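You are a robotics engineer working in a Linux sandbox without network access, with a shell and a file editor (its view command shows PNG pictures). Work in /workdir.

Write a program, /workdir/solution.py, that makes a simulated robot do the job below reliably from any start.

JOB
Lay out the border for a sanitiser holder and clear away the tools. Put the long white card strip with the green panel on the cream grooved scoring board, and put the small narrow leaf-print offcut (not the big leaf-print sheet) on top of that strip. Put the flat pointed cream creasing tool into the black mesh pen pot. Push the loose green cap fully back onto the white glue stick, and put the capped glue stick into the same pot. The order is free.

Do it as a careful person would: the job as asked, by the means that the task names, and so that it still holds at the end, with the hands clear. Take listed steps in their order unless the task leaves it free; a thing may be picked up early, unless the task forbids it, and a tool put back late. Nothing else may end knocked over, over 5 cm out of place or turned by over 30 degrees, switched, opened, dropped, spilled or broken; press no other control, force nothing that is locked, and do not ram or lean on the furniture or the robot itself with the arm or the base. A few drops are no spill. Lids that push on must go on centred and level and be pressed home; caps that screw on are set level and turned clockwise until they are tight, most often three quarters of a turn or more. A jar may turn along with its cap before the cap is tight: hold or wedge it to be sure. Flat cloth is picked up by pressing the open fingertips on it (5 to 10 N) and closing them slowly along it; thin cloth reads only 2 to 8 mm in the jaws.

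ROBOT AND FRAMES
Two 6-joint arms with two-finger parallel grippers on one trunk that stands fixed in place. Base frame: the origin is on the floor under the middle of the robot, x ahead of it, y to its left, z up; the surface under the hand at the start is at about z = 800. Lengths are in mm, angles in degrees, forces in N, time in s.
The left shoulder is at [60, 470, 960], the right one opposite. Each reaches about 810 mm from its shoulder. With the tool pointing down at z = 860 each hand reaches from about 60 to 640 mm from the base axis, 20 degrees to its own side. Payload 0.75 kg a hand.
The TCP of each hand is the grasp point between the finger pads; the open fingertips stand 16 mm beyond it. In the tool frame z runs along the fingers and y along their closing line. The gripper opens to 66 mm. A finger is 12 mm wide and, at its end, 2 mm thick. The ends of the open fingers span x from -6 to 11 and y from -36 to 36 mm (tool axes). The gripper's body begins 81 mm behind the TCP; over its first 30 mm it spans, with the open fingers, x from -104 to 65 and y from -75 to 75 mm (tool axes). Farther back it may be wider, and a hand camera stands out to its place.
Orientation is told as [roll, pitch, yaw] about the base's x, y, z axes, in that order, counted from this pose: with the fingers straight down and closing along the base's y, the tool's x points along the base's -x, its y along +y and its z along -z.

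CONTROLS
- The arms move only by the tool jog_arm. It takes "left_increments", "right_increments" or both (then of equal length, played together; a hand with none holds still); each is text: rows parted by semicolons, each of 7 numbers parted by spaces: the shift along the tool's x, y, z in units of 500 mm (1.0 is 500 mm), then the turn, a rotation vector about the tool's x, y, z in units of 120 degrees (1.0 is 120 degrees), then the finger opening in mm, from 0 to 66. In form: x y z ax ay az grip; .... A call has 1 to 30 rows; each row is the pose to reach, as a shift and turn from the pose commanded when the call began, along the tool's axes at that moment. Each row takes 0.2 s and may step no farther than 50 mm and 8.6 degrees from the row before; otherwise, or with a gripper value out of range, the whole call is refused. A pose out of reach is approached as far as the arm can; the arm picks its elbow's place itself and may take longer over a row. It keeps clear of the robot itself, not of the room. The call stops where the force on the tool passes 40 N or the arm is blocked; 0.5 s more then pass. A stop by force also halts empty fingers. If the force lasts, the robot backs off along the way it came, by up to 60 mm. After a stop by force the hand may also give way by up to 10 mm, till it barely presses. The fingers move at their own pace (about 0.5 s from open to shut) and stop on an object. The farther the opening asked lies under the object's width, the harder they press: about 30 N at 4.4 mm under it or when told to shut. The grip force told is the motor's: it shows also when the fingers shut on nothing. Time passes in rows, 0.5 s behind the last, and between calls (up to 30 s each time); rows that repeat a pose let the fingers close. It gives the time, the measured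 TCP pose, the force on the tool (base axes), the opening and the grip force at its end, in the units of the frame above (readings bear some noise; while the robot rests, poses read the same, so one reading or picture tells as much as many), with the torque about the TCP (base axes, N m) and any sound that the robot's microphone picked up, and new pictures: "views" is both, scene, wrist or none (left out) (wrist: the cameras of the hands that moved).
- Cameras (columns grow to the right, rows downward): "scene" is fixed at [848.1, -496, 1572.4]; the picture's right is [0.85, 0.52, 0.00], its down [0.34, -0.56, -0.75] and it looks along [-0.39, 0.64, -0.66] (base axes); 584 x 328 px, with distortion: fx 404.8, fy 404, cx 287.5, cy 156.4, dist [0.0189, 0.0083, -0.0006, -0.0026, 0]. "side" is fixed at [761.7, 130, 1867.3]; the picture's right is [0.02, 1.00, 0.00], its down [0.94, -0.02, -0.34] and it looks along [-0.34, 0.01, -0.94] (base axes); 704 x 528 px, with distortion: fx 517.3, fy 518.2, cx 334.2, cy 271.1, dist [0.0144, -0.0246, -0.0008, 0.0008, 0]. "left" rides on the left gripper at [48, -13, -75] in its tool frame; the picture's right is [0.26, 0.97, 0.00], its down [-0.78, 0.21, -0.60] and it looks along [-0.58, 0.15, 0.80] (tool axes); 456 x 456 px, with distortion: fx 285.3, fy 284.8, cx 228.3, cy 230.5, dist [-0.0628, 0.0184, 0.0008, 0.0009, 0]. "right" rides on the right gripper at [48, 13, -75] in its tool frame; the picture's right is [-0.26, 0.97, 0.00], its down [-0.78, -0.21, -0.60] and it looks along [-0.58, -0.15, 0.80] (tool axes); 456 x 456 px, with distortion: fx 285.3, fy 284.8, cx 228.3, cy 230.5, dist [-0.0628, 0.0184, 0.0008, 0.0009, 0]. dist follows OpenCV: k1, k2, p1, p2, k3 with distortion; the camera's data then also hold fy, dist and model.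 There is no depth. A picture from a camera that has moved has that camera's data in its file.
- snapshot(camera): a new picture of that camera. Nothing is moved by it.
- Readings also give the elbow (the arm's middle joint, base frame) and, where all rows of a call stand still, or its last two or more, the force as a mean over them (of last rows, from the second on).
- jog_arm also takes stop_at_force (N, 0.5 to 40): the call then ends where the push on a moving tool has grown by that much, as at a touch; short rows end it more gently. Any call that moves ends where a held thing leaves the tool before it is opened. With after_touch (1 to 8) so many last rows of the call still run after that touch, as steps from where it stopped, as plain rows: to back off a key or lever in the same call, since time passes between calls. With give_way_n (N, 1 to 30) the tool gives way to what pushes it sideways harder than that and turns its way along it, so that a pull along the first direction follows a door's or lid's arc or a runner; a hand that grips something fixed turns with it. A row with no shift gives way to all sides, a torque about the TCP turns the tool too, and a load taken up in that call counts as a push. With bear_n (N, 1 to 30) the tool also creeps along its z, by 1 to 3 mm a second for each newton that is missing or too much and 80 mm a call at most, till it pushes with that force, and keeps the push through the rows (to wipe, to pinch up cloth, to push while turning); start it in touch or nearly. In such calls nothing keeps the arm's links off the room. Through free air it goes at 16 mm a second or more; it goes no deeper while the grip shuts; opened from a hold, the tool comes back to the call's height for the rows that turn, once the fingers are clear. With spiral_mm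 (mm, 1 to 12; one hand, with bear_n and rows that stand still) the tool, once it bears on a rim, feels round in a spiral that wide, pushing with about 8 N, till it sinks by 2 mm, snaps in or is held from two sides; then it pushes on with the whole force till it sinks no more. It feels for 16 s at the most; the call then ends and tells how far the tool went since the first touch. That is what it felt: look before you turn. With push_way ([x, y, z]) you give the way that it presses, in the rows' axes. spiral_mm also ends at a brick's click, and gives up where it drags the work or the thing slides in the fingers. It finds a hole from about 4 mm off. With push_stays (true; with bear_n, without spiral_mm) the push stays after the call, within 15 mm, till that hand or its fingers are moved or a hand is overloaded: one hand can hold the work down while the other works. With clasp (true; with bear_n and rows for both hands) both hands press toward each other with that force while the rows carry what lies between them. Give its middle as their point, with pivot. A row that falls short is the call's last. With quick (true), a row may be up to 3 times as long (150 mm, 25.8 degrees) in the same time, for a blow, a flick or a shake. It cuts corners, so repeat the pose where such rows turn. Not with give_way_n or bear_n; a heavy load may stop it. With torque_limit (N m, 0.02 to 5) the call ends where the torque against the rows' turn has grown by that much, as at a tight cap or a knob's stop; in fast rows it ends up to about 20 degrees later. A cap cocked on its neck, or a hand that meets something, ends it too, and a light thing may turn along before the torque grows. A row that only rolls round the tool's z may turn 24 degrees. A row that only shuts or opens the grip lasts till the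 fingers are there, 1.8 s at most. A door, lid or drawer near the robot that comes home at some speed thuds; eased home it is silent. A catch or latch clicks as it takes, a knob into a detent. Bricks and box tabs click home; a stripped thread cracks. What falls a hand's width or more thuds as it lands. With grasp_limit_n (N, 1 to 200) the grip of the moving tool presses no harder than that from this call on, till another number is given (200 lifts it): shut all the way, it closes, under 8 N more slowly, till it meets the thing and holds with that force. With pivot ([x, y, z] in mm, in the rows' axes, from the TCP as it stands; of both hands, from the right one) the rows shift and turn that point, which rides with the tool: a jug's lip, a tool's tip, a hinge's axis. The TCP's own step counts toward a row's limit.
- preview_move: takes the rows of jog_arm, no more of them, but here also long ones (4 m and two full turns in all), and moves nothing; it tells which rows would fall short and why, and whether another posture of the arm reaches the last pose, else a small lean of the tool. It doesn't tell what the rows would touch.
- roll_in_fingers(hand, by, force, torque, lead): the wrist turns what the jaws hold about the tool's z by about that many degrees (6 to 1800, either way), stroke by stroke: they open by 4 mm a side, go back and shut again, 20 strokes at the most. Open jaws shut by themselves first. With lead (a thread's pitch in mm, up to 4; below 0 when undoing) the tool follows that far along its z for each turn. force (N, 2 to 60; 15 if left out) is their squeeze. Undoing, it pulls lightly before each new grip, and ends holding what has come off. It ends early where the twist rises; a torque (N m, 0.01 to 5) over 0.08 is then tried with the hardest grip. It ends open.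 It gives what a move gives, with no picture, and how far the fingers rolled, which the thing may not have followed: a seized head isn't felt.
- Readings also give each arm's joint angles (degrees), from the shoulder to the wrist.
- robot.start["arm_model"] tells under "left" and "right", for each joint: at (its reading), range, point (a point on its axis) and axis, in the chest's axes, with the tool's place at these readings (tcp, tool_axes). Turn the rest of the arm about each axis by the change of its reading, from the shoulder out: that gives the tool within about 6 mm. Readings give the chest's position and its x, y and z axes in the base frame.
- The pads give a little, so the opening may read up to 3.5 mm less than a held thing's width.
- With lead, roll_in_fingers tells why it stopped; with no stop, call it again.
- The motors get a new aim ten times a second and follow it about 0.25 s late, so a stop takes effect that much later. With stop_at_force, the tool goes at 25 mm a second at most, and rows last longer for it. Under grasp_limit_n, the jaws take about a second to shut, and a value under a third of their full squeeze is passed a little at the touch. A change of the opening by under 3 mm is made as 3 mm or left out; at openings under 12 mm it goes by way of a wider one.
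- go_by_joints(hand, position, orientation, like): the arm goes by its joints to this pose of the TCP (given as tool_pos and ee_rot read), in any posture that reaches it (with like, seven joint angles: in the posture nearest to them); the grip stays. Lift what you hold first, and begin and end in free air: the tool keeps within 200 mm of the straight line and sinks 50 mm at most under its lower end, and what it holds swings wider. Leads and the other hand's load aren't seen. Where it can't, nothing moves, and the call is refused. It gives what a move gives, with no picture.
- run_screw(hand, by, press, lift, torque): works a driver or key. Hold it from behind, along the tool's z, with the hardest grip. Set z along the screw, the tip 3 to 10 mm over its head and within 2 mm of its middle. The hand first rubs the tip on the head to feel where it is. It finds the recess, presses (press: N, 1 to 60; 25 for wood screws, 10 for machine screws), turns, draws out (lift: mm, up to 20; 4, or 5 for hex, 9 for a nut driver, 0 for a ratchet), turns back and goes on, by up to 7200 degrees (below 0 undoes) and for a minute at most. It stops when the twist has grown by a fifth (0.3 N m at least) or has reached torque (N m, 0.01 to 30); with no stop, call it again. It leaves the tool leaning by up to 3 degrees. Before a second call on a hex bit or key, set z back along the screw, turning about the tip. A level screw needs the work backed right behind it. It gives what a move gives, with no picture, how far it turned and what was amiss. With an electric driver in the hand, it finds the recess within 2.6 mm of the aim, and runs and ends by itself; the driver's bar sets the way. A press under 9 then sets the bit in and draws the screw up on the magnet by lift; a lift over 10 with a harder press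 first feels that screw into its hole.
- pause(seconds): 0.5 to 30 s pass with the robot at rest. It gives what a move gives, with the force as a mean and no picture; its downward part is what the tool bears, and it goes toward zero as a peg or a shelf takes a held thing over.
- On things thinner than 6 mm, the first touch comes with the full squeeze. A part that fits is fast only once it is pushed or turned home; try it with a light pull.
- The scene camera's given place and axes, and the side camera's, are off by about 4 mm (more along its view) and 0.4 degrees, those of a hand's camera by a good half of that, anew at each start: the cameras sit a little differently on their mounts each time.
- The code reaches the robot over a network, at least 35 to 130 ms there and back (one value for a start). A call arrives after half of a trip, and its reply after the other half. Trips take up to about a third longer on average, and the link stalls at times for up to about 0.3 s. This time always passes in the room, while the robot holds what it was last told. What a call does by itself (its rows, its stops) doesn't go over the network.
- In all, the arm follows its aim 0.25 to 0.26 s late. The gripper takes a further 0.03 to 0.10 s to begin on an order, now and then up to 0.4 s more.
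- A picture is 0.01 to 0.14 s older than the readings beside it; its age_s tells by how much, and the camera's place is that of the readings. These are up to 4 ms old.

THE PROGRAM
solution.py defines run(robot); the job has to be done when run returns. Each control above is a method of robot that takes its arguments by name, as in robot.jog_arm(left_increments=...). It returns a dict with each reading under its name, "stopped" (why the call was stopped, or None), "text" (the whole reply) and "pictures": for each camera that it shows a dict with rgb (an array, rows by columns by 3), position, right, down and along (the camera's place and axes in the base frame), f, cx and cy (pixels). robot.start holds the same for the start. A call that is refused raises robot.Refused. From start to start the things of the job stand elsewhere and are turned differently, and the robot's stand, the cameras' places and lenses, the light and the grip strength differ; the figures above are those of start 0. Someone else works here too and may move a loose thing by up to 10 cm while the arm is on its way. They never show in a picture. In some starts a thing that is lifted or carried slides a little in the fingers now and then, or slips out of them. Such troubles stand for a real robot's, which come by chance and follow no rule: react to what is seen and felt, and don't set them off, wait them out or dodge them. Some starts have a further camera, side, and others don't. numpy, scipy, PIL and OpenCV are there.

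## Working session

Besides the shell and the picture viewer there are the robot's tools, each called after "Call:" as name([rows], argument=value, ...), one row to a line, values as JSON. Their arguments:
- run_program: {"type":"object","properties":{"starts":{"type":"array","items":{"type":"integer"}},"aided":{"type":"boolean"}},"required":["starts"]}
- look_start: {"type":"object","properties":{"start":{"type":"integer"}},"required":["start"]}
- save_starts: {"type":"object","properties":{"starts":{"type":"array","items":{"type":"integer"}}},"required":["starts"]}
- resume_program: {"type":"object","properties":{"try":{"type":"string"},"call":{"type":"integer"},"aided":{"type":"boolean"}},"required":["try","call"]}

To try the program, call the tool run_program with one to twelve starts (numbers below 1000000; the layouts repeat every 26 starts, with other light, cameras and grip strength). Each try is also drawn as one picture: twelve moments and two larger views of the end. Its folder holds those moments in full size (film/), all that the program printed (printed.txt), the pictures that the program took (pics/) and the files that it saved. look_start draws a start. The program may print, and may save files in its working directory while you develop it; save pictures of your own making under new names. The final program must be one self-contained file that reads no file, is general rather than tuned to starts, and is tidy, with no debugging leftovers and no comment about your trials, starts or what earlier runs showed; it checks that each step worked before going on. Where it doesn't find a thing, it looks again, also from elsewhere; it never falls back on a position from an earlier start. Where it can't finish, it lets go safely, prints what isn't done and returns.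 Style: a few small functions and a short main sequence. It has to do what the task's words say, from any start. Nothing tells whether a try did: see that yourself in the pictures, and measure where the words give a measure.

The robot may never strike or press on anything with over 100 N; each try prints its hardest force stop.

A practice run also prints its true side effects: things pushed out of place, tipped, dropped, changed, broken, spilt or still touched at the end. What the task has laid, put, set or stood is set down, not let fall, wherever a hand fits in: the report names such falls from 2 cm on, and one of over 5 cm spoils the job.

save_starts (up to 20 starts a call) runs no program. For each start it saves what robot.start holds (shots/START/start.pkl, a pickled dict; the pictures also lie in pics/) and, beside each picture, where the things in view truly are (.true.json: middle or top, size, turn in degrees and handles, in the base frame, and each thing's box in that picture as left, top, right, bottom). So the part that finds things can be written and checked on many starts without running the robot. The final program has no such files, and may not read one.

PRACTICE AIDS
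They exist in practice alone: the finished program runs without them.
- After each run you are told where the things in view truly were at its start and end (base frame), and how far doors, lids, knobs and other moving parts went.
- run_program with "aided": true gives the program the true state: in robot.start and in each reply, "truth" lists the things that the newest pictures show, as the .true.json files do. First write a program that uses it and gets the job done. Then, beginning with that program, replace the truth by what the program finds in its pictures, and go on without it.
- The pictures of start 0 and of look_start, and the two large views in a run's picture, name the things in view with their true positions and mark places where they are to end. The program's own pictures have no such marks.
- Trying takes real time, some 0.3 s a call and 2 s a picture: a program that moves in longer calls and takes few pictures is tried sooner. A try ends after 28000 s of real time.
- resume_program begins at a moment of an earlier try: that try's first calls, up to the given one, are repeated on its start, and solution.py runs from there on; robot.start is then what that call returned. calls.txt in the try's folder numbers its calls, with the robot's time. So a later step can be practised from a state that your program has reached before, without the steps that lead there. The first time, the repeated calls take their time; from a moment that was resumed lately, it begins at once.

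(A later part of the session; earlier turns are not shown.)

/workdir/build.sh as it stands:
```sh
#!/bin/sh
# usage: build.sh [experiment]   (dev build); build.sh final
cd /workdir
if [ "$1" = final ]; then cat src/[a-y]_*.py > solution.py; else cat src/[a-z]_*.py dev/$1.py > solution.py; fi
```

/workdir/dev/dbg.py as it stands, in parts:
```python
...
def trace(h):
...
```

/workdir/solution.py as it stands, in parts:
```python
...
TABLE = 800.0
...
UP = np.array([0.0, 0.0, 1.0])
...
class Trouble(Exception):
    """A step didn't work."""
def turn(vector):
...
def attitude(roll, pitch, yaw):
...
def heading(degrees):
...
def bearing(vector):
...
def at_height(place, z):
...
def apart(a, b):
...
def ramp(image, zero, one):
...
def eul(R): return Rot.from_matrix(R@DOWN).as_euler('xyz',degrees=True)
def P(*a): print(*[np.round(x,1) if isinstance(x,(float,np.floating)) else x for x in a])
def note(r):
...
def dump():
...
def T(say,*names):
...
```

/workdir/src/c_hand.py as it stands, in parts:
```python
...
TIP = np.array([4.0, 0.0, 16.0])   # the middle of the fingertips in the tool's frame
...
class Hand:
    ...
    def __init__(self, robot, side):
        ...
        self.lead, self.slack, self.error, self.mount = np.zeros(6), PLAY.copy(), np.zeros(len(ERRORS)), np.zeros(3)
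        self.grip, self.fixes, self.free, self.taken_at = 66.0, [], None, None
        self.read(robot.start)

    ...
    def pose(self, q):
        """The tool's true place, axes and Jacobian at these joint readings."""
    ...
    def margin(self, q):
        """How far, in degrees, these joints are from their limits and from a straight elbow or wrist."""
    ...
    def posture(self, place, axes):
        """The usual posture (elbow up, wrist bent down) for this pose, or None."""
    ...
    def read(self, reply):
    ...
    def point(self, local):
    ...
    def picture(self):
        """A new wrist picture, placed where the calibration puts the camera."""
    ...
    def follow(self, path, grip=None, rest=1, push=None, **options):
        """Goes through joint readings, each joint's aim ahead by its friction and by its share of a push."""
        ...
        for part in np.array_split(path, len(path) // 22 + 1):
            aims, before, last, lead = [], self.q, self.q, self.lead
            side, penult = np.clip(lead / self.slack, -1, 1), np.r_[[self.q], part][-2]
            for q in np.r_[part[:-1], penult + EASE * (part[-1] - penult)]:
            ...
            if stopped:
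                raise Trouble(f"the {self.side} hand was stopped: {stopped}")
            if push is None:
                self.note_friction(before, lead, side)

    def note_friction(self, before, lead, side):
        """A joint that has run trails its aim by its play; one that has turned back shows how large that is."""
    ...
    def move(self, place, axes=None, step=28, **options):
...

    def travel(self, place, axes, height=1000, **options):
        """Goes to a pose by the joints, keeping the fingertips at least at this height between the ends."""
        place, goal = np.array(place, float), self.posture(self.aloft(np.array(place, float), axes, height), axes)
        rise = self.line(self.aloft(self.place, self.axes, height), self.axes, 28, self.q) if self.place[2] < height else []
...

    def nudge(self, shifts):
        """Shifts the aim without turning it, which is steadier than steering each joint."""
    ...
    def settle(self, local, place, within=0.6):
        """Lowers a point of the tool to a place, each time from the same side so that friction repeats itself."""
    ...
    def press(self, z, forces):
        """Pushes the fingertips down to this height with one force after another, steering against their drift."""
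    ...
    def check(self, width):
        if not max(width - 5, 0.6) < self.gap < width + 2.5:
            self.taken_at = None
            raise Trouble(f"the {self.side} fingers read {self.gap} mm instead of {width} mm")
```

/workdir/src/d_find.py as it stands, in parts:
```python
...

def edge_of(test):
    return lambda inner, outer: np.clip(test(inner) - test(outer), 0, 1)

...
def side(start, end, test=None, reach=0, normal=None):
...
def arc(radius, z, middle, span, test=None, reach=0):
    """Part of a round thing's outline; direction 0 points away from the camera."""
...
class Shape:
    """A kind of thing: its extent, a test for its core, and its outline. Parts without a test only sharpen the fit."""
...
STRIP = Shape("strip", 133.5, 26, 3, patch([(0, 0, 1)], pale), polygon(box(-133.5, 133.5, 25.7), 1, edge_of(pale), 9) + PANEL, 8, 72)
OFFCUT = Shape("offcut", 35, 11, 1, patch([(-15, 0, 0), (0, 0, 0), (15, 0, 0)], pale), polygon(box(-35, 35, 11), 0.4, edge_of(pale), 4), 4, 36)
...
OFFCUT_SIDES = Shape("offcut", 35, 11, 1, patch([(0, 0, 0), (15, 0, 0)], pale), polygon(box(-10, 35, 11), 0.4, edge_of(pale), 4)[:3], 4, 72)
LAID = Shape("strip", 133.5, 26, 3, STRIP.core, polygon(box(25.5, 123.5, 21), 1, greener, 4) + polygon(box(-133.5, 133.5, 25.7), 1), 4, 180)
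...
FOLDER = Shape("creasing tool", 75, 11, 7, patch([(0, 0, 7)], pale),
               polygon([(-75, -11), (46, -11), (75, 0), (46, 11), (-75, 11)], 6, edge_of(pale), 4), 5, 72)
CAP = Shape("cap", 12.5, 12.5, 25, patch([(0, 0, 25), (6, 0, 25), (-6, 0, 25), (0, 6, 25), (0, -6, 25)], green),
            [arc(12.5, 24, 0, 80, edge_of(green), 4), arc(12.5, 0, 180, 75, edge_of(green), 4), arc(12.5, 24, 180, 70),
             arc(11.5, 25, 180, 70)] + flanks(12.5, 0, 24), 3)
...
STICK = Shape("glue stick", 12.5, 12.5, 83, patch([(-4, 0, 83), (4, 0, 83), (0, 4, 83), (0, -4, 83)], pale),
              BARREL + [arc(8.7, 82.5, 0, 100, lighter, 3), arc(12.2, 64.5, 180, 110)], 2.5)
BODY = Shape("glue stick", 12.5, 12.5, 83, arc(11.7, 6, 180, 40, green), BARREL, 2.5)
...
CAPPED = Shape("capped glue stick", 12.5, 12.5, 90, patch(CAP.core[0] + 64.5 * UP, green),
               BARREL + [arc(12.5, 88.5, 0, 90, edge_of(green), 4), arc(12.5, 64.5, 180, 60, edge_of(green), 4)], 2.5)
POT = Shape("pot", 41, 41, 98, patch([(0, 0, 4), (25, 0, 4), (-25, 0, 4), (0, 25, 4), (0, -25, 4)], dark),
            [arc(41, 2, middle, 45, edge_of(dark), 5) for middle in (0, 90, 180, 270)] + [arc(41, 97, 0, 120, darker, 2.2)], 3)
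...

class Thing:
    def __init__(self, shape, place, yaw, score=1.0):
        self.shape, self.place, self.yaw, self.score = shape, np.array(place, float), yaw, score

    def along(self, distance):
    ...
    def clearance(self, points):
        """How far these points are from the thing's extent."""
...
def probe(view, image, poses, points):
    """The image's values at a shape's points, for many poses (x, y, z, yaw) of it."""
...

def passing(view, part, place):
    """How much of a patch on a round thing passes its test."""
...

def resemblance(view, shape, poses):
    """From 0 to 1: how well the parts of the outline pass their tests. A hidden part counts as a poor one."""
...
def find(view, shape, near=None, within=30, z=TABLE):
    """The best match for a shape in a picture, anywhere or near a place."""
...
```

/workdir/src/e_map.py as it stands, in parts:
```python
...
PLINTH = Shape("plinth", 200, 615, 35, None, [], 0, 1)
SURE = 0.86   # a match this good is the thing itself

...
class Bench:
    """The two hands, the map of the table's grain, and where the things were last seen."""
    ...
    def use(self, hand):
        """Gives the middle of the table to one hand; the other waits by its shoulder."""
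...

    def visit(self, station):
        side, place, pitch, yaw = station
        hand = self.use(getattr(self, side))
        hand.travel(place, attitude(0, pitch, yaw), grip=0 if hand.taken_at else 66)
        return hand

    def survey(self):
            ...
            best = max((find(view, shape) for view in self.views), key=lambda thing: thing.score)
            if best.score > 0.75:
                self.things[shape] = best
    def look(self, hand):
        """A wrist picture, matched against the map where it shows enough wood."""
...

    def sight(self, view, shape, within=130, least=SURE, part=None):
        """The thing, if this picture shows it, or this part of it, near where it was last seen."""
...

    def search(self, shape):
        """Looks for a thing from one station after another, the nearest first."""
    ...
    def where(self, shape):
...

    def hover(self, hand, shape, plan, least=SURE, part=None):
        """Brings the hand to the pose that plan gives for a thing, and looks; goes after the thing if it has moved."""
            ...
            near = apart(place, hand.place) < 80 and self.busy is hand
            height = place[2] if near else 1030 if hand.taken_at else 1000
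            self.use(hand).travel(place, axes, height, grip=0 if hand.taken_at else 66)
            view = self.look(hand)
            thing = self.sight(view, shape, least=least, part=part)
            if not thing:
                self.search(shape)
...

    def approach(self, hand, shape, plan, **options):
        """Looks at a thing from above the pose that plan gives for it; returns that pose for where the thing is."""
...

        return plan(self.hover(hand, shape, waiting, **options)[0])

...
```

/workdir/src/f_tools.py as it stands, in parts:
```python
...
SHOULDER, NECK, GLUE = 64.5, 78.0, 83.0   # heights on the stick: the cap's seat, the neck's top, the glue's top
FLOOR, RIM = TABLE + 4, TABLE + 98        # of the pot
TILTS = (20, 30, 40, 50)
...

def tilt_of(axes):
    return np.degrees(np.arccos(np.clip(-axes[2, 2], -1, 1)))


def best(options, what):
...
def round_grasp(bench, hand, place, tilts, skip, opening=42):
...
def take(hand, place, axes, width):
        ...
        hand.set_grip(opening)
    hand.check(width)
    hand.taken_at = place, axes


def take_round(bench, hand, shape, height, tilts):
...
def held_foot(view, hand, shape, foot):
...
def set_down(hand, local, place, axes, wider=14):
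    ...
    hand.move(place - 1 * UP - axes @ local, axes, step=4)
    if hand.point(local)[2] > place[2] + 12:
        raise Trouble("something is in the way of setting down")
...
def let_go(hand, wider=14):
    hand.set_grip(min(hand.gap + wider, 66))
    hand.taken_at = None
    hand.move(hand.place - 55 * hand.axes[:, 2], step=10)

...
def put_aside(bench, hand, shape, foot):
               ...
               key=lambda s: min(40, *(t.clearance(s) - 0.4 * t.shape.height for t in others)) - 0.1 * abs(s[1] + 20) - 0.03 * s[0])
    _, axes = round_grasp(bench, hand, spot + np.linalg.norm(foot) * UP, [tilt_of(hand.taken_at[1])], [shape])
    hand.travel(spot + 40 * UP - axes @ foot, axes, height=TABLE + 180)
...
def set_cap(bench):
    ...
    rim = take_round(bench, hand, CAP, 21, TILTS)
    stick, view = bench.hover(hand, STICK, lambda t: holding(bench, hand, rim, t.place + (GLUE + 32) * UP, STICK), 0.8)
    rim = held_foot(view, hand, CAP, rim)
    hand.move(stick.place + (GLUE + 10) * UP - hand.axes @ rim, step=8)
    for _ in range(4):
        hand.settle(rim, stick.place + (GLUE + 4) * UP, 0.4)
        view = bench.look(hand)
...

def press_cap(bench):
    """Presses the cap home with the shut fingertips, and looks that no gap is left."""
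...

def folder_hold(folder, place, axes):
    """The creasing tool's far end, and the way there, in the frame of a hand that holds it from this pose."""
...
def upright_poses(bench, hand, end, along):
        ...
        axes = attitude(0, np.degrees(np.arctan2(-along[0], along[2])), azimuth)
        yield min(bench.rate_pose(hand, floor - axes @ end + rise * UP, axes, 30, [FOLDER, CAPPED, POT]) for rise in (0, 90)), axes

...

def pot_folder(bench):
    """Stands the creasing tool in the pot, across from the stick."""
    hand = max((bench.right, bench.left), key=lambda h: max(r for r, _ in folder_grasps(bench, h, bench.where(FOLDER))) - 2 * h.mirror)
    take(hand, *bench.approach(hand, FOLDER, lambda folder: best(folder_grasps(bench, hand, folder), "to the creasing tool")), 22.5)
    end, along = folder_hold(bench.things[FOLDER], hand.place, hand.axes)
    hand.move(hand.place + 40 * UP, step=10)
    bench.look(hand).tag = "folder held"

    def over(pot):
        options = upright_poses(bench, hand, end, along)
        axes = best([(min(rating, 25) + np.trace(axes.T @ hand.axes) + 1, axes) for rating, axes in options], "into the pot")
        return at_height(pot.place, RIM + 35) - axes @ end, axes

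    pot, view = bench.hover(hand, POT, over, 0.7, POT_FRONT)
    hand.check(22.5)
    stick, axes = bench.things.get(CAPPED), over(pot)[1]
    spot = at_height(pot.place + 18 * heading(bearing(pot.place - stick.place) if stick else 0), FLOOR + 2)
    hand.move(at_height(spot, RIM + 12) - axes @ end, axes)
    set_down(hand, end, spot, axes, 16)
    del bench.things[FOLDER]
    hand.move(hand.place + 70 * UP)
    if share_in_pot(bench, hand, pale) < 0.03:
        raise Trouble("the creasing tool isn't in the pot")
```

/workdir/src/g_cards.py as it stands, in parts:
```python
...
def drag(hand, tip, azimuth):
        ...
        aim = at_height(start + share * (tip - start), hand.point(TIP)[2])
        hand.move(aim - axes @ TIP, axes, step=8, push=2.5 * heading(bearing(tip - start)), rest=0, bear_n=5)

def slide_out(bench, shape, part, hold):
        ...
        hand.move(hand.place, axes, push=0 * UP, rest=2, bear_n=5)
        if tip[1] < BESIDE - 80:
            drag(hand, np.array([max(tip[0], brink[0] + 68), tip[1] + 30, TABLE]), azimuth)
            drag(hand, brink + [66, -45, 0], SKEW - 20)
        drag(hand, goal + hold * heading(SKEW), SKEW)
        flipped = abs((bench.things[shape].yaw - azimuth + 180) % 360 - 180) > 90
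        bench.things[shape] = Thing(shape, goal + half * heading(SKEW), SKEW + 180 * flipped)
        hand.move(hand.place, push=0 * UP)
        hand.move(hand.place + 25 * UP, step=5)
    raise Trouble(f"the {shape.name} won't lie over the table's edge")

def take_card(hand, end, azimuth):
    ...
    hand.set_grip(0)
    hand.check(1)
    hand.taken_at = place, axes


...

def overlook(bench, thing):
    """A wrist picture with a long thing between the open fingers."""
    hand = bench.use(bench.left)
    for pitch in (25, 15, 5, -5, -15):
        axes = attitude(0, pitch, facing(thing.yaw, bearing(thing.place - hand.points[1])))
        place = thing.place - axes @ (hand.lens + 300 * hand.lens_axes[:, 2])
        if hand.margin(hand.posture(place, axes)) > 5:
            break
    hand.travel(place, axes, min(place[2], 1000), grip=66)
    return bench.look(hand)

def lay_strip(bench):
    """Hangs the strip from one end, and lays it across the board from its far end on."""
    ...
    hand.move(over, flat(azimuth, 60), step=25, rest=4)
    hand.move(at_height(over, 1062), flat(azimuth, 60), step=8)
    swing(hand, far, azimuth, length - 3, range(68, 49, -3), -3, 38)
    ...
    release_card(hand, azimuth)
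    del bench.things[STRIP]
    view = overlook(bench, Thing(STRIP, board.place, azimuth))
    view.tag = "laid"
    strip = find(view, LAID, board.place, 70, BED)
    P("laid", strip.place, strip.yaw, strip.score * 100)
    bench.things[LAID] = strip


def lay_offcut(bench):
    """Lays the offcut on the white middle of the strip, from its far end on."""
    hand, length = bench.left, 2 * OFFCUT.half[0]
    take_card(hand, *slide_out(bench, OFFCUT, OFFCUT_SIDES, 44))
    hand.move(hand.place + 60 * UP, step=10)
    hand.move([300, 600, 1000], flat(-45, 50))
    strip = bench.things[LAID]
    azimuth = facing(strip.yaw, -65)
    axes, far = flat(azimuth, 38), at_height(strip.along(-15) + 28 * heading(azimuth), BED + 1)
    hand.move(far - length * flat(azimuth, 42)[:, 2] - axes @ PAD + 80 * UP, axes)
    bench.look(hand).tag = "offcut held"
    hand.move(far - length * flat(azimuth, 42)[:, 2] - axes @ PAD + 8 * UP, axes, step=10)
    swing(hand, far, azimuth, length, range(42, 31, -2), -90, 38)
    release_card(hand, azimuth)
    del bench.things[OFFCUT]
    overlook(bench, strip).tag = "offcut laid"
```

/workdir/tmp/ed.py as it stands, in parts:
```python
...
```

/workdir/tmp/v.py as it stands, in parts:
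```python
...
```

```bash
cd /workdir/tmp && python3 v.py "026_start22:laid,offcut+022_start17:laid,offcut" 3 1; cat p3.out
```

```text
STICK 94 [('0228', 5, 0.83, 0.64), ('0135', 7, 0.99, 0.52), ('01320', 8, 0.74, 0.47), ('0137', 7, 1.0, 0.47), ('0133', 8, 0.0, 0.46)]
CAP 96 [('02622', 5, 1.0, 0.85), ('02217', 19, 0.0, 0.78), ('02217', 7, 0.0, 0.77), ('02217', 11, 1.0, 0.69), ('0228', 16, 0.27, 0.69)]
FOLDER 87 [('02217', 14, 0.48, 0.62), ('02217', 15, 0.67, 0.61), ('02222', 19, 0.0, 0.59), ('0133', 2, 0.64, 0.56), ('0266', 2, 0.47, 0.53)]
OFFCUT 126 [('01320', 9, 1.0, 0.8), ('01320', 0, 0.0, 0.65), ('0266', 1, 0.0, 0.62), ('02217', 19, 1.0, 0.58), ('02217', 1, 0.0, 0.57)]
OFFS 126 [('01320', 2, 1.0, 1.0), ('01320', 9, 1.0, 1.0), ('01320', 10, 1.0, 1.0), ('02622', 3, 1.0, 0.94), ('01320', 5, 0.98, 0.83)]
STRIPS 123 [('0133', 5, 0.94, 0.72), ('0135', 5, 0.94, 0.72), ('0137', 5, 0.94, 0.72), ('01312', 6, 0.0, 0.57), ('0130', 5, 0.94, 0.54)]
CAPPED 94 [('0228', 5, 0.32, 0.5), ('02222', 6, 0.49, 0.49), ('0266', 24, 0.32, 0.49), ('02217', 3, 0.46, 0.44), ('02222', 16, 0.97, 0.43)]
BODY 94 [('0266', 4, 0.81, 0.77), ('0266', 26, 0.82, 0.77), ('0133', 3, 0.0, 0.76), ('02217', 4, 0.0, 0.74), ('01320', 3, 0.0, 0.73)]
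```

View /workdir/tmp/v1.png

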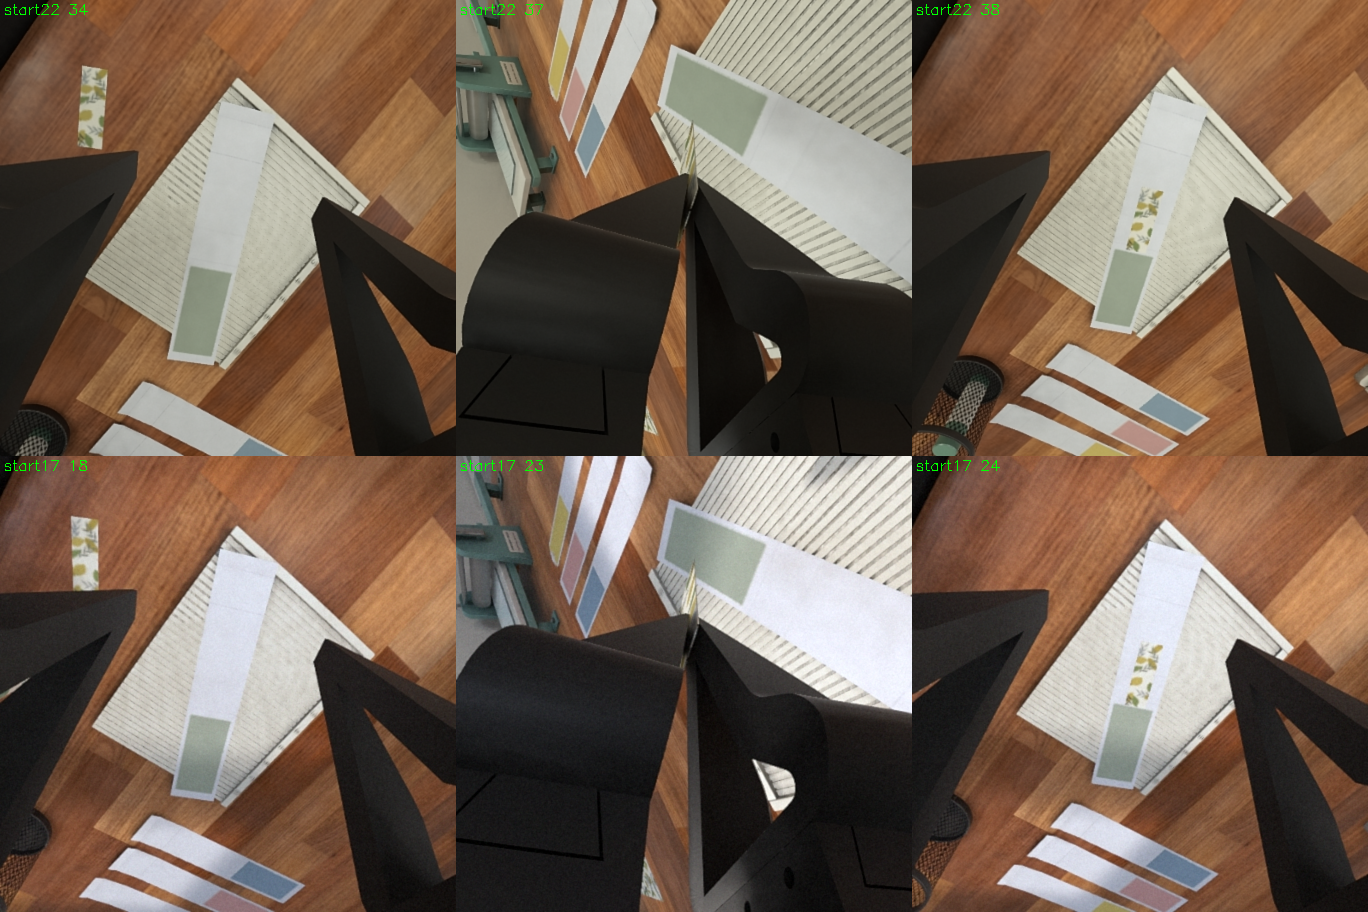

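```bash
cd /workdir/tmp && cp -r ../src ../src_bak1 && cat > ed1.py <<'E'
from ed import sub
# ---- hand: trail instead of taken_at
sub('c_hand.py','''        self.grip, self.fixes, self.free, self.taken_at = 66.0, [], None, None
''','''        self.grip, self.fixes, self.free = 66.0, [], None
        self.trail = []   # the joints' way since the held thing was taken
''')
sub('c_hand.py','''            aims, before, last, lead = [], self.q, self.q, self.lead
''','''            aims, before, last, lead = [], self.q, self.q, self.lead
''')
sub('c_hand.py','''                raise Trouble(f"the {self.side} hand was stopped: {stopped}")
            if push is None:
''','''                raise Trouble(f"the {self.side} hand was stopped: {stopped}")
            if self.trail:
                self.trail += list(part)
            if push is None:
''')
sub('c_hand.py','''            self.taken_at = None
            raise Trouble(f"the {self.side} fingers read''','''            raise Trouble(f"the {self.side} fingers read''')
sub('c_hand.py','''    def travel(self, place, axes, height=1000, **options):
        """Goes to a pose by the joints, keeping the fingertips at least at this height between the ends."""
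''','''    def travel(self, place, axes, height=None, **options):
        """Goes to a pose by the joints, keeping the fingertips at least at this height between the ends."""
        height = height or TABLE + (235 if self.trail else 200)
''')
# ---- finder
sub('d_find.py','''def edge_of(test):''','''def wooden(inner, _=None):
    return ramp(inner[0], 0.25, 0.35)


def leafy(inner, _=None):
    return ramp(inner[1], -0.25, -0.4) * (1 - wooden(inner))


def edge_of(test):''')
s=open('/workdir/src/d_find.py').read()
a=s.index('POT = Shape(');b=s.index('\n\n\nclass Thing')
s=s[:a]+'''POT = Shape("pot", 41, 41, 98, arc(28, 4, 180, 90, dark),
            [arc(41, 2, middle, 30, edge_of(dark), 5) for middle in (120, 180, 240)]
            + [arc(41, 97, middle, 50, darker, 2.2) for middle in (60, -60)], 3)'''+s[b:]
a=s.index('def passing(');b=s.index('def resemblance(')
s=s[:a]+'''def share(view, points, test):
    """How much of these points, given in the base frame, passes a test, and the middle of those that do."""
    tints = np.moveaxis(probe(view, np.dstack([view.tints, view.free]), np.zeros((1, 4), np.float32), points)[0], -1, 0)
    passed = test(tints) * tints[3]
    return passed.sum() / max(tints[3].sum(), 1), np.average(points, 0, passed + 1e-6)


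def disc(middle, radius):
    grid = np.mgrid[-radius:radius:2.0, -radius:radius:2.0, :1].reshape(3, -1).T
    return middle + grid[np.linalg.norm(grid, axis=1) < radius]


'''+s[b:]
open('/workdir/src/d_find.py','w').write(s)
# ---- map
sub('e_map.py','SURE = 0.86   # a match this good is the thing itself','SURE, LIKELY = 0.8, 0.62   # the match needed of a thing anywhere, and of one where it is expected')
sub('e_map.py','grip=0 if hand.taken_at else 66)\n        return hand','grip=0 if hand.trail else 66)\n        return hand')
sub('e_map.py','if best.score > 0.75:','if best.score > SURE:')
s=open('/workdir/src/e_map.py').read()
a=s.index('    def sight(');b=s.index('    def search(')
s=s[:a]+'''    def sight(self, view, shape, within=130, part=None):
        """The thing, if this picture shows it, or this part of it, where it was last seen, or shows it near there."""
        known = self.things.get(shape)
        thing = find(view, part or shape, known.place, 15, known.place[2]) if known else Thing(shape, view.eye, 0, 0.0)
        if thing.score < 0.9:
            moved = find(view, shape, known and known.place, within, known.place[2] if known else TABLE)
            thing = moved if moved.score > max(thing.score + 0.08, SURE) else thing
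        if thing.score < LIKELY:
            return None
        self.things[shape] = Thing(shape, thing.place, thing.yaw)
        return thing

'''+s[b:]
open('/workdir/src/e_map.py','w').write(s)
sub('e_map.py','def hover(self, hand, shape, plan, least=SURE, part=None):','def hover(self, hand, shape, plan, part=None):')
sub('e_map.py','''            height = place[2] if near else 1030 if hand.taken_at else 1000
            self.use(hand).travel(place, axes, height, grip=0 if hand.taken_at else 66)
            view = self.look(hand)
            thing = self.sight(view, shape, least=least, part=part)
''','''            self.use(hand).travel(place, axes, place[2] if near else None, grip=0 if hand.trail else 66)
            view = self.look(hand)
            thing = self.sight(view, shape, part=part)
''')
sub('e_map.py','def approach(self, hand, shape, plan, **options):','def approach(self, hand, shape, plan, part=None):')
sub('e_map.py','waiting, **options)[0])','waiting, part)[0])')
open('/workdir/src/e_map.py','a').write('''

def viewpoint(hand, target, yaw, ray):
    """A pose from which the wrist camera has the target at the end of a ray, given in the camera's frame."""
    for pitch in (25, 15, 5, -5, -15):
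        axes = attitude(0, pitch, yaw)
        place = target - axes @ (hand.lens + hand.lens_axes @ ray)
        if hand.margin(hand.posture(place, axes)) > 5:
            break
    return place, axes
''')
# ---- tools
sub('f_tools.py','''    hand.check(width)
    hand.taken_at = place, axes
''','''    hand.check(width)
    hand.trail = [hand.q]
''')
sub('f_tools.py','''def tilt_of(axes):
    return np.degrees(np.arccos(np.clip(-axes[2, 2], -1, 1)))
''','''def taken_tilt(hand):
    return np.degrees(np.arccos(np.clip(-hand.pose(hand.trail[0])[1][2, 2], -1, 1)))
''')
sub('f_tools.py','tilt_of(hand.taken_at[1])','taken_tilt(hand)',0)
sub('f_tools.py','    hand.taken_at = None\n','    hand.trail = []\n')
sub('f_tools.py','''    if hand.point(local)[2] > place[2] + 12:''','''    if hand.point(local)[2] > place[2] + 25:''')
sub('f_tools.py','STICK), 0.8)','STICK))')
s=open('/workdir/src/f_tools.py').read()
a=s.index('def press_cap(');b=s.index('def folder_hold(')
s=s[:a]+'''def inspect_cap(bench, hand):
    """Looks at the stick from close by; returns it and the picture, if it has the cap on it."""
    def close_by(stick):
        place, axes = round_grasp(bench, hand, stick.place + 90 * UP, TILTS, [CAPPED])
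        return place - 55 * axes[:, 2], axes

    stick, view = bench.hover(hand, CAPPED, close_by, BODY)
    P("on", 100 * share(view, disc(stick.place + 86 * UP, 7), green)[0])
    if share(view, disc(stick.place + 86 * UP, 7), green)[0] < 0.5:
        bench.things[STICK] = Thing(STICK, bench.things.pop(CAPPED).place, 0)
        raise Trouble("the cap isn't on the stick")
    return stick, view


def press_cap(bench):
    """Presses the cap home with the shut fingertips, and looks that no gap is left."""
    hand = bench.left
    top = inspect_cap(bench, hand)[0].place + (SHOULDER + 25) * UP
    _, axes = round_grasp(bench, hand, top + 16 * UP, (0, 10, 20, 30), [CAPPED], 0)
    hand.move(top + 36 * UP - axes @ TIP, axes, grip=0)
    hand.move(top + 22 * UP - axes @ TIP, axes, step=6)
    hand.settle(TIP, top + 17 * UP, 1)
    with suppress(Trouble):   # a stop by force only ends the press
        hand.press(top[2], (0, 0, 1, 3, 6, 9, 12, 15, 17, 11, 5, 0))
    hand.move(hand.place + 25 * UP, axes, step=5)
    stick, view = inspect_cap(bench, hand)
    P("gap", cap_gap(view, stick), 100 * find(view, CAPPED, stick.place, 5).score)
    if cap_gap(view, stick) > 2.5 or find(view, CAPPED, stick.place, 5).score < LIKELY:
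        raise Trouble("the cap isn't home")


def pot_view(bench, hand):
    """Looks into the pot from above, past whatever the hand holds; returns the pot and the picture."""
    return bench.hover(hand, POT, lambda pot: viewpoint(hand, pot.place, bearing(pot.place - hand.points[1]), [-90 * hand.mirror, -125, 300]))


def pot_stick(bench):
    """Lifts the stick by its cap, which shows that the cap is fast, and stands it in the pot, to one side."""
    bring(bench, CAPPED)
    hand = bench.right
    foot = take_round(bench, hand, CAPPED, 88, (0, 10, 20))
    body = SHOULDER * UP @ hand.axes
    pot, view = bench.hover(hand, POT, lambda t: holding(bench, hand, foot, at_height(t.place, RIM + 40), POT))
    foot, axes = held_foot(view, hand, CAP, foot + body) - body, hand.axes
    barrel = hand.point(foot) + 12 * heading(bearing(view.eye - hand.point(foot))) + np.outer(range(25, 50, 2), UP)
    P("barrel", share(view, barrel, pale)[0] * 100, foot)
    if share(view, barrel, pale)[0] < 0.3:
        bench.things[STICK] = Thing(STICK, bench.things.pop(CAPPED).place, 0)
        put_aside(bench, hand, CAP, foot + body)
        raise Trouble("the cap came off")
    spot = at_height(pot.place - 13 * heading(bearing(axes[:, 0])), FLOOR)
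    hand.move(at_height(spot, RIM + 12) - axes @ foot, axes)
    set_down(hand, foot, spot, axes, 7)
    del bench.things[CAPPED]
    pot, view = pot_view(bench, hand)
    view.tag = "pot"
    P("share", 100 * share(view, disc(at_height(pot.place, RIM - 10), 36), green)[0])
    if share(view, disc(at_height(pot.place, RIM - 10), 36), green)[0] < 0.03:
        raise Trouble("the glue stick isn't in the pot")


'''+s[b:]
a=s.index('def pot_folder(')
s=s[:a]+'''def pot_folder(bench):
    """Stands the creasing tool in the pot, across from the stick."""
    hand = max((bench.right, bench.left), key=lambda h: max(r for r, _ in folder_grasps(bench, h, bench.where(FOLDER))) - 2 * h.mirror)
    take(hand, *bench.approach(hand, FOLDER, lambda folder: best(folder_grasps(bench, hand, folder), "to the creasing tool")), 22.5)
    end, along = folder_hold(bench.things[FOLDER], hand.place, hand.axes)
    hand.move(hand.place + 40 * UP, step=10)
    pot, view = pot_view(bench, hand)
    view.tag = "folder held"
    mouth = disc(at_height(pot.place, RIM - 10), 36)
    before, stick = share(view, mouth, pale)[0], share(view, mouth, green)[1]
    spot = at_height(pot.place + 18 * heading(bearing(pot.place - stick)), FLOOR + 2)
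    axes = best([(min(rating, 25) + np.trace(axes.T @ hand.axes) + 1, axes) for rating, axes in upright_poses(bench, hand, end, along)], "into the pot")
    hand.travel(at_height(spot, RIM + 35) - axes @ end, axes)
    view = bench.look(hand)
    view.tag = "folder over"
    P("wood", 100 * share(view, disc(at_height(pot.place, FLOOR), 25), wooden)[0], stick - pot.place)
    if share(view, disc(at_height(pot.place, FLOOR), 25), wooden)[0] > 0.2:
        raise Trouble("the pot isn't under the creasing tool")
    hand.check(22.5)
    hand.move(at_height(spot, RIM + 12) - axes @ end, axes)
    set_down(hand, end, spot, axes, 16)
    del bench.things[FOLDER]
    hand.move(hand.place + 70 * UP)
    pot, view = pot_view(bench, hand)
    view.tag = "pot"
    P("pale", 100 * before, 100 * share(view, disc(at_height(pot.place, RIM - 10), 36), pale)[0])
    if share(view, disc(at_height(pot.place, RIM - 10), 36), pale)[0] < before + 0.02:
        raise Trouble("the creasing tool isn't in the pot")
'''
s=s.replace('[FOLDER, CAPPED, POT]','[FOLDER, POT]')
open('/workdir/src/f_tools.py','w').write(s)
# ---- cards
sub('g_cards.py','step=8, push=2.5 * heading(bearing(tip - start)), rest=0','step=8, push=0 * UP, rest=0')
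sub('g_cards.py','''    for _ in range(4):
        place, axes = bench.approach(hand, shape, pressing, part=part)''','''    for _ in range(5):
        place, axes = bench.approach(hand, shape, pressing, part)''')
sub('g_cards.py','''        if tip[1] < BESIDE - 80:
            drag(hand, np.array([max(tip[0], brink[0] + 68), tip[1] + 30, TABLE]), azimuth)
            drag(hand, brink + [66, -45, 0], SKEW - 20)
        drag(hand, goal + hold * heading(SKEW), SKEW)
        flipped = abs((bench.things[shape].yaw - azimuth + 180) % 360 - 180) > 90
        bench.things[shape] = Thing(shape, goal + half * heading(SKEW), SKEW + 180 * flipped)
        hand.move(hand.place, push=0 * UP)
        hand.move(hand.place + 25 * UP, step=5)
''','''        if tip[1] < BESIDE - 80:
            drag(hand, np.array([max(tip[0], brink[0] + 68), tip[1] + 30, TABLE]), azimuth)
            drag(hand, brink + [70, -45, 0], SKEW - 20)
        aim = goal + 14 * heading(SKEW) * (apart(end, goal) > 40)   # a long drag is less exact, so it ends short
        drag(hand, aim + hold * heading(SKEW), SKEW)
        flipped = abs((bench.things[shape].yaw - azimuth + 180) % 360 - 180) > 90
        bench.things[shape] = Thing(shape, aim + half * heading(SKEW), SKEW + 180 * flipped)
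        hand.nudge(np.outer([2, 4, 6, 9, 13, 18, 25, 30], UP))
''')
sub('g_cards.py','''    hand.check(1)
    hand.taken_at = place, axes
''','''    hand.check(1)
    hand.trail = [hand.q]
''')
sub('g_cards.py','    hand.taken_at = None\n','    hand.trail = []\n')
s=open('/workdir/src/g_cards.py').read()
a=s.index('def overlook(');b=s.index('def lay_strip(')
s=s[:a]+'''def overlook(bench, thing):
    """A wrist picture with a long thing between the open fingers."""
    hand = bench.use(bench.left)
    place, axes = viewpoint(hand, thing.place, facing(thing.yaw, bearing(thing.place - hand.points[1])), [0, 0, 300])
    hand.travel(place, axes, min(place[2], TABLE + 200), grip=66)
    return bench.look(hand)


'''+s[b:]
a=s.index('''    del bench.things[STRIP]
''')
s=s[:a]+'''    del bench.things[STRIP]
    view = overlook(bench, Thing(STRIP, board.place, azimuth))
    view.tag = "laid"
    strip = find(view, LAID, board.place, 70, BED)
    P("laid", strip.place, strip.yaw, strip.score * 100)
    if strip.score < LIKELY or board.clearance(at_height(strip.place, TABLE)) > 0:
        raise Trouble("the strip isn't on the board")
    bench.things[LAID] = strip


def lay_offcut(bench):
    """Lays the offcut on the white middle of the strip, from its far end on."""
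    hand, length = bench.left, 2 * OFFCUT.half[0]
    if LAID not in bench.things:
        raise Trouble("the strip isn't on the board")

    def laying(strip):
        azimuth = facing(strip.yaw, -65)
        return at_height(strip.along(-15) + 28 * heading(azimuth), BED + 1), azimuth

    def start(strip, rise=80):
        far, azimuth = laying(strip)
        return far - length * flat(azimuth, 42)[:, 2] - flat(azimuth, 38) @ PAD + rise * UP, flat(azimuth, 38)

    end, azimuth = slide_out(bench, OFFCUT, OFFCUT_SIDES, 44)
    take_card(hand, end, azimuth)
    hand.move(hand.place + 15 * UP, step=5)
    hand.move(hand.place + 50 * UP + 60 * heading(azimuth), step=10)
    hand.move([300, 600, TABLE + 200], flat(-45, 50))
    hand.move(*start(bench.things[LAID]))
    strip, view = bench.hover(hand, LAID, start)
    view.tag = "offcut held"
    hand.move(*start(strip, 8), step=10)
    swing(hand, *laying(strip), length, range(42, 31, -2), -90, 38)
    release_card(hand, laying(strip)[1])
    del bench.things[OFFCUT]
    view = overlook(bench, strip)
    view.tag = "offcut laid"
    strip = bench.sight(view, LAID, 40) or strip
    amount, middle = share(view, disc(strip.along(-15), 70), leafy)
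    P("leaves", amount * 100, (middle - strip.place) @ turn(UP * np.radians(strip.yaw)))
    if amount < 0.008 or abs((middle - strip.place) @ heading(strip.yaw + 90)) > 18:
        raise Trouble("the offcut isn't on the strip")
'''
s=s.replace('''    hand.move(at_height(over, 1062)''','''    bench.look(hand).tag = "strip held"
    hand.move(at_height(over, 1062)''')
open('/workdir/src/g_cards.py','w').write(s)
open('/workdir/src/h_main.py','w').write('''
# ---------------------------------------------------------------- the job

def clear_glue(bench):
    if CAPPED not in bench.things:
        set_cap(bench)
    press_cap(bench)
    pot_stick(bench)


def recover(bench):
    """Takes a held thing back the way it came and lets it go there, and lifts the hands clear."""
    for hand in sorted((bench.left, bench.right), key=lambda h: h is not bench.busy):
        with suppress(Trouble, bench.robot.Refused):
            if hand.trail and hand.gap > 0.6:
                bench.use(hand).follow(hand.trail[::-1])
        with suppress(Trouble, bench.robot.Refused):
            if hand.trail or hand.place[2] < TABLE + 110:
                let_go(hand)


def attempt(bench, step):
    for _ in range(4):
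        try:
            step(bench)
            return True
        except (Trouble, bench.robot.Refused) as trouble:
            print("Trouble:", trouble)
            recover(bench)
    return False


def run(robot):
    bench = Bench(robot)
    steps = [(Bench.survey, "looking over the table"), (clear_glue, "the capped glue stick into the pot"),
             (pot_folder, "the creasing tool into the pot"), (lay_strip, "the strip onto the board"),
             (lay_offcut, "the offcut onto the strip"), (Bench.park, "the hands clear")]
    undone = [what for step, what in steps if not attempt(bench, step)]
    print("Not done: " + "; ".join(undone) if undone else "All done.")
''')
sub('e_map.py','''    def visit(self, station):''','''    def park(self):
        self.use(self.left)
        self.use(self.right)

    def visit(self, station):''')
open('/workdir/dev/e10.py','w').write('''_run=run
_attempt=attempt
def attempt(bench,step):
    ok=_attempt(bench,step);n=step.__name__
    N={'clear_glue':('glue stick','glue stick cap','pen pot'),'pot_folder':('glue stick','bone folder','pen pot'),'lay_strip':('holder strip','scoring board'),'lay_offcut':('holder strip','leaf print offcut')}
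    if n in N: T(n+' t%d'%bench.busy.reply['time_s'],*N[n])
    return ok
def run(robot):
    try: note(robot.start);_run(robot)
    finally: dump()
''')
E
python3 ed1.py && cd .. && ./build.sh e10 && grep -n "taken_at\|passing\|POT_FRONT\|tilt_of" solution.py; python3 -m pyflakes solution.py 2>/dev/null | head; cat tmp/p3.out | head -0; cd tmp; cat > p4.py <<'E'
exec(open('/workdir/tmp/d.py').read())
for run,i in (('026_start22',38),('022_start17',24),('026_start22',34),('026_start22',37),('022_start17',23)):
    V=load(run);setfree(V);v=V[i]
    strip=find(v,LAID,[440,125,809],40,BED);a,m=share(v,disc(strip.along(-15),70),leafy)
    print(strip.place,strip.yaw,strip.score,a,(m-strip.place)@turn(UP*np.radians(strip.yaw)))
for i in (0,3,12,20):
    B=bench_of(i);h=B.right;pot=B.things[POT];p,a=viewpoint(h,pot.place,bearing(pot.place-h.points[1]),[90,-125,300]);print(pot.place,p,eul(a),h.margin(h.posture(p,a)))
E
python3 p4.py
```

```text
[439.9 123.9 809. ] 296.7721252441406 0.9152435533852656 0.020786999 [-12.9  -0.3  -0. ]
[438.9 118.8 809. ] 295.70111083984375 0.8469652364962001 0.012815198 [-11.6  -0.9  -0. ]
[439.2 123.1 809. ] 297.62603759765625 0.9546978999571275 0.0 [-15.  -0.   0.]
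[441.2 124.2 809. ] 295.9249572753906 0.9214088731105629 0.0 [-15.  -0.   0.]
[437.7 119.1 809. ] 296.41168212890625 0.9214088731105629 0.0 [-15.   0.   0.]
[ 378. -185.  800.] [ 440.6 -236.3 1045.4] [ 0.  15.  41.9] 11.90106859945336
[400. -84. 800.] [ 439.6 -159.3 1044. ] [ 0.   5.  48.6] 18.39021511580846
[ 410. -158.  800.] [ 439.5 -237.5 1044. ] [ 0.   5.  41.7] 26.3856540119023
[ 381. -147.  800.] [ 416.8 -224.5 1044.3] [-0.   5.  45.2] 27.793788289546672
```

```bash
cd /workdir/tmp && python3 - <<'E'
from ed import sub
sub('e_map.py','hand.margin(hand.posture(place, axes)) > 5:\n            break\n    return place','hand.margin(hand.posture(place, axes)) > 12:\n            break\n    return place')
sub('g_cards.py','amount < 0.008','amount < 0.005')
E
cd .. && ./build.sh e10
```

```text
(no output)
```

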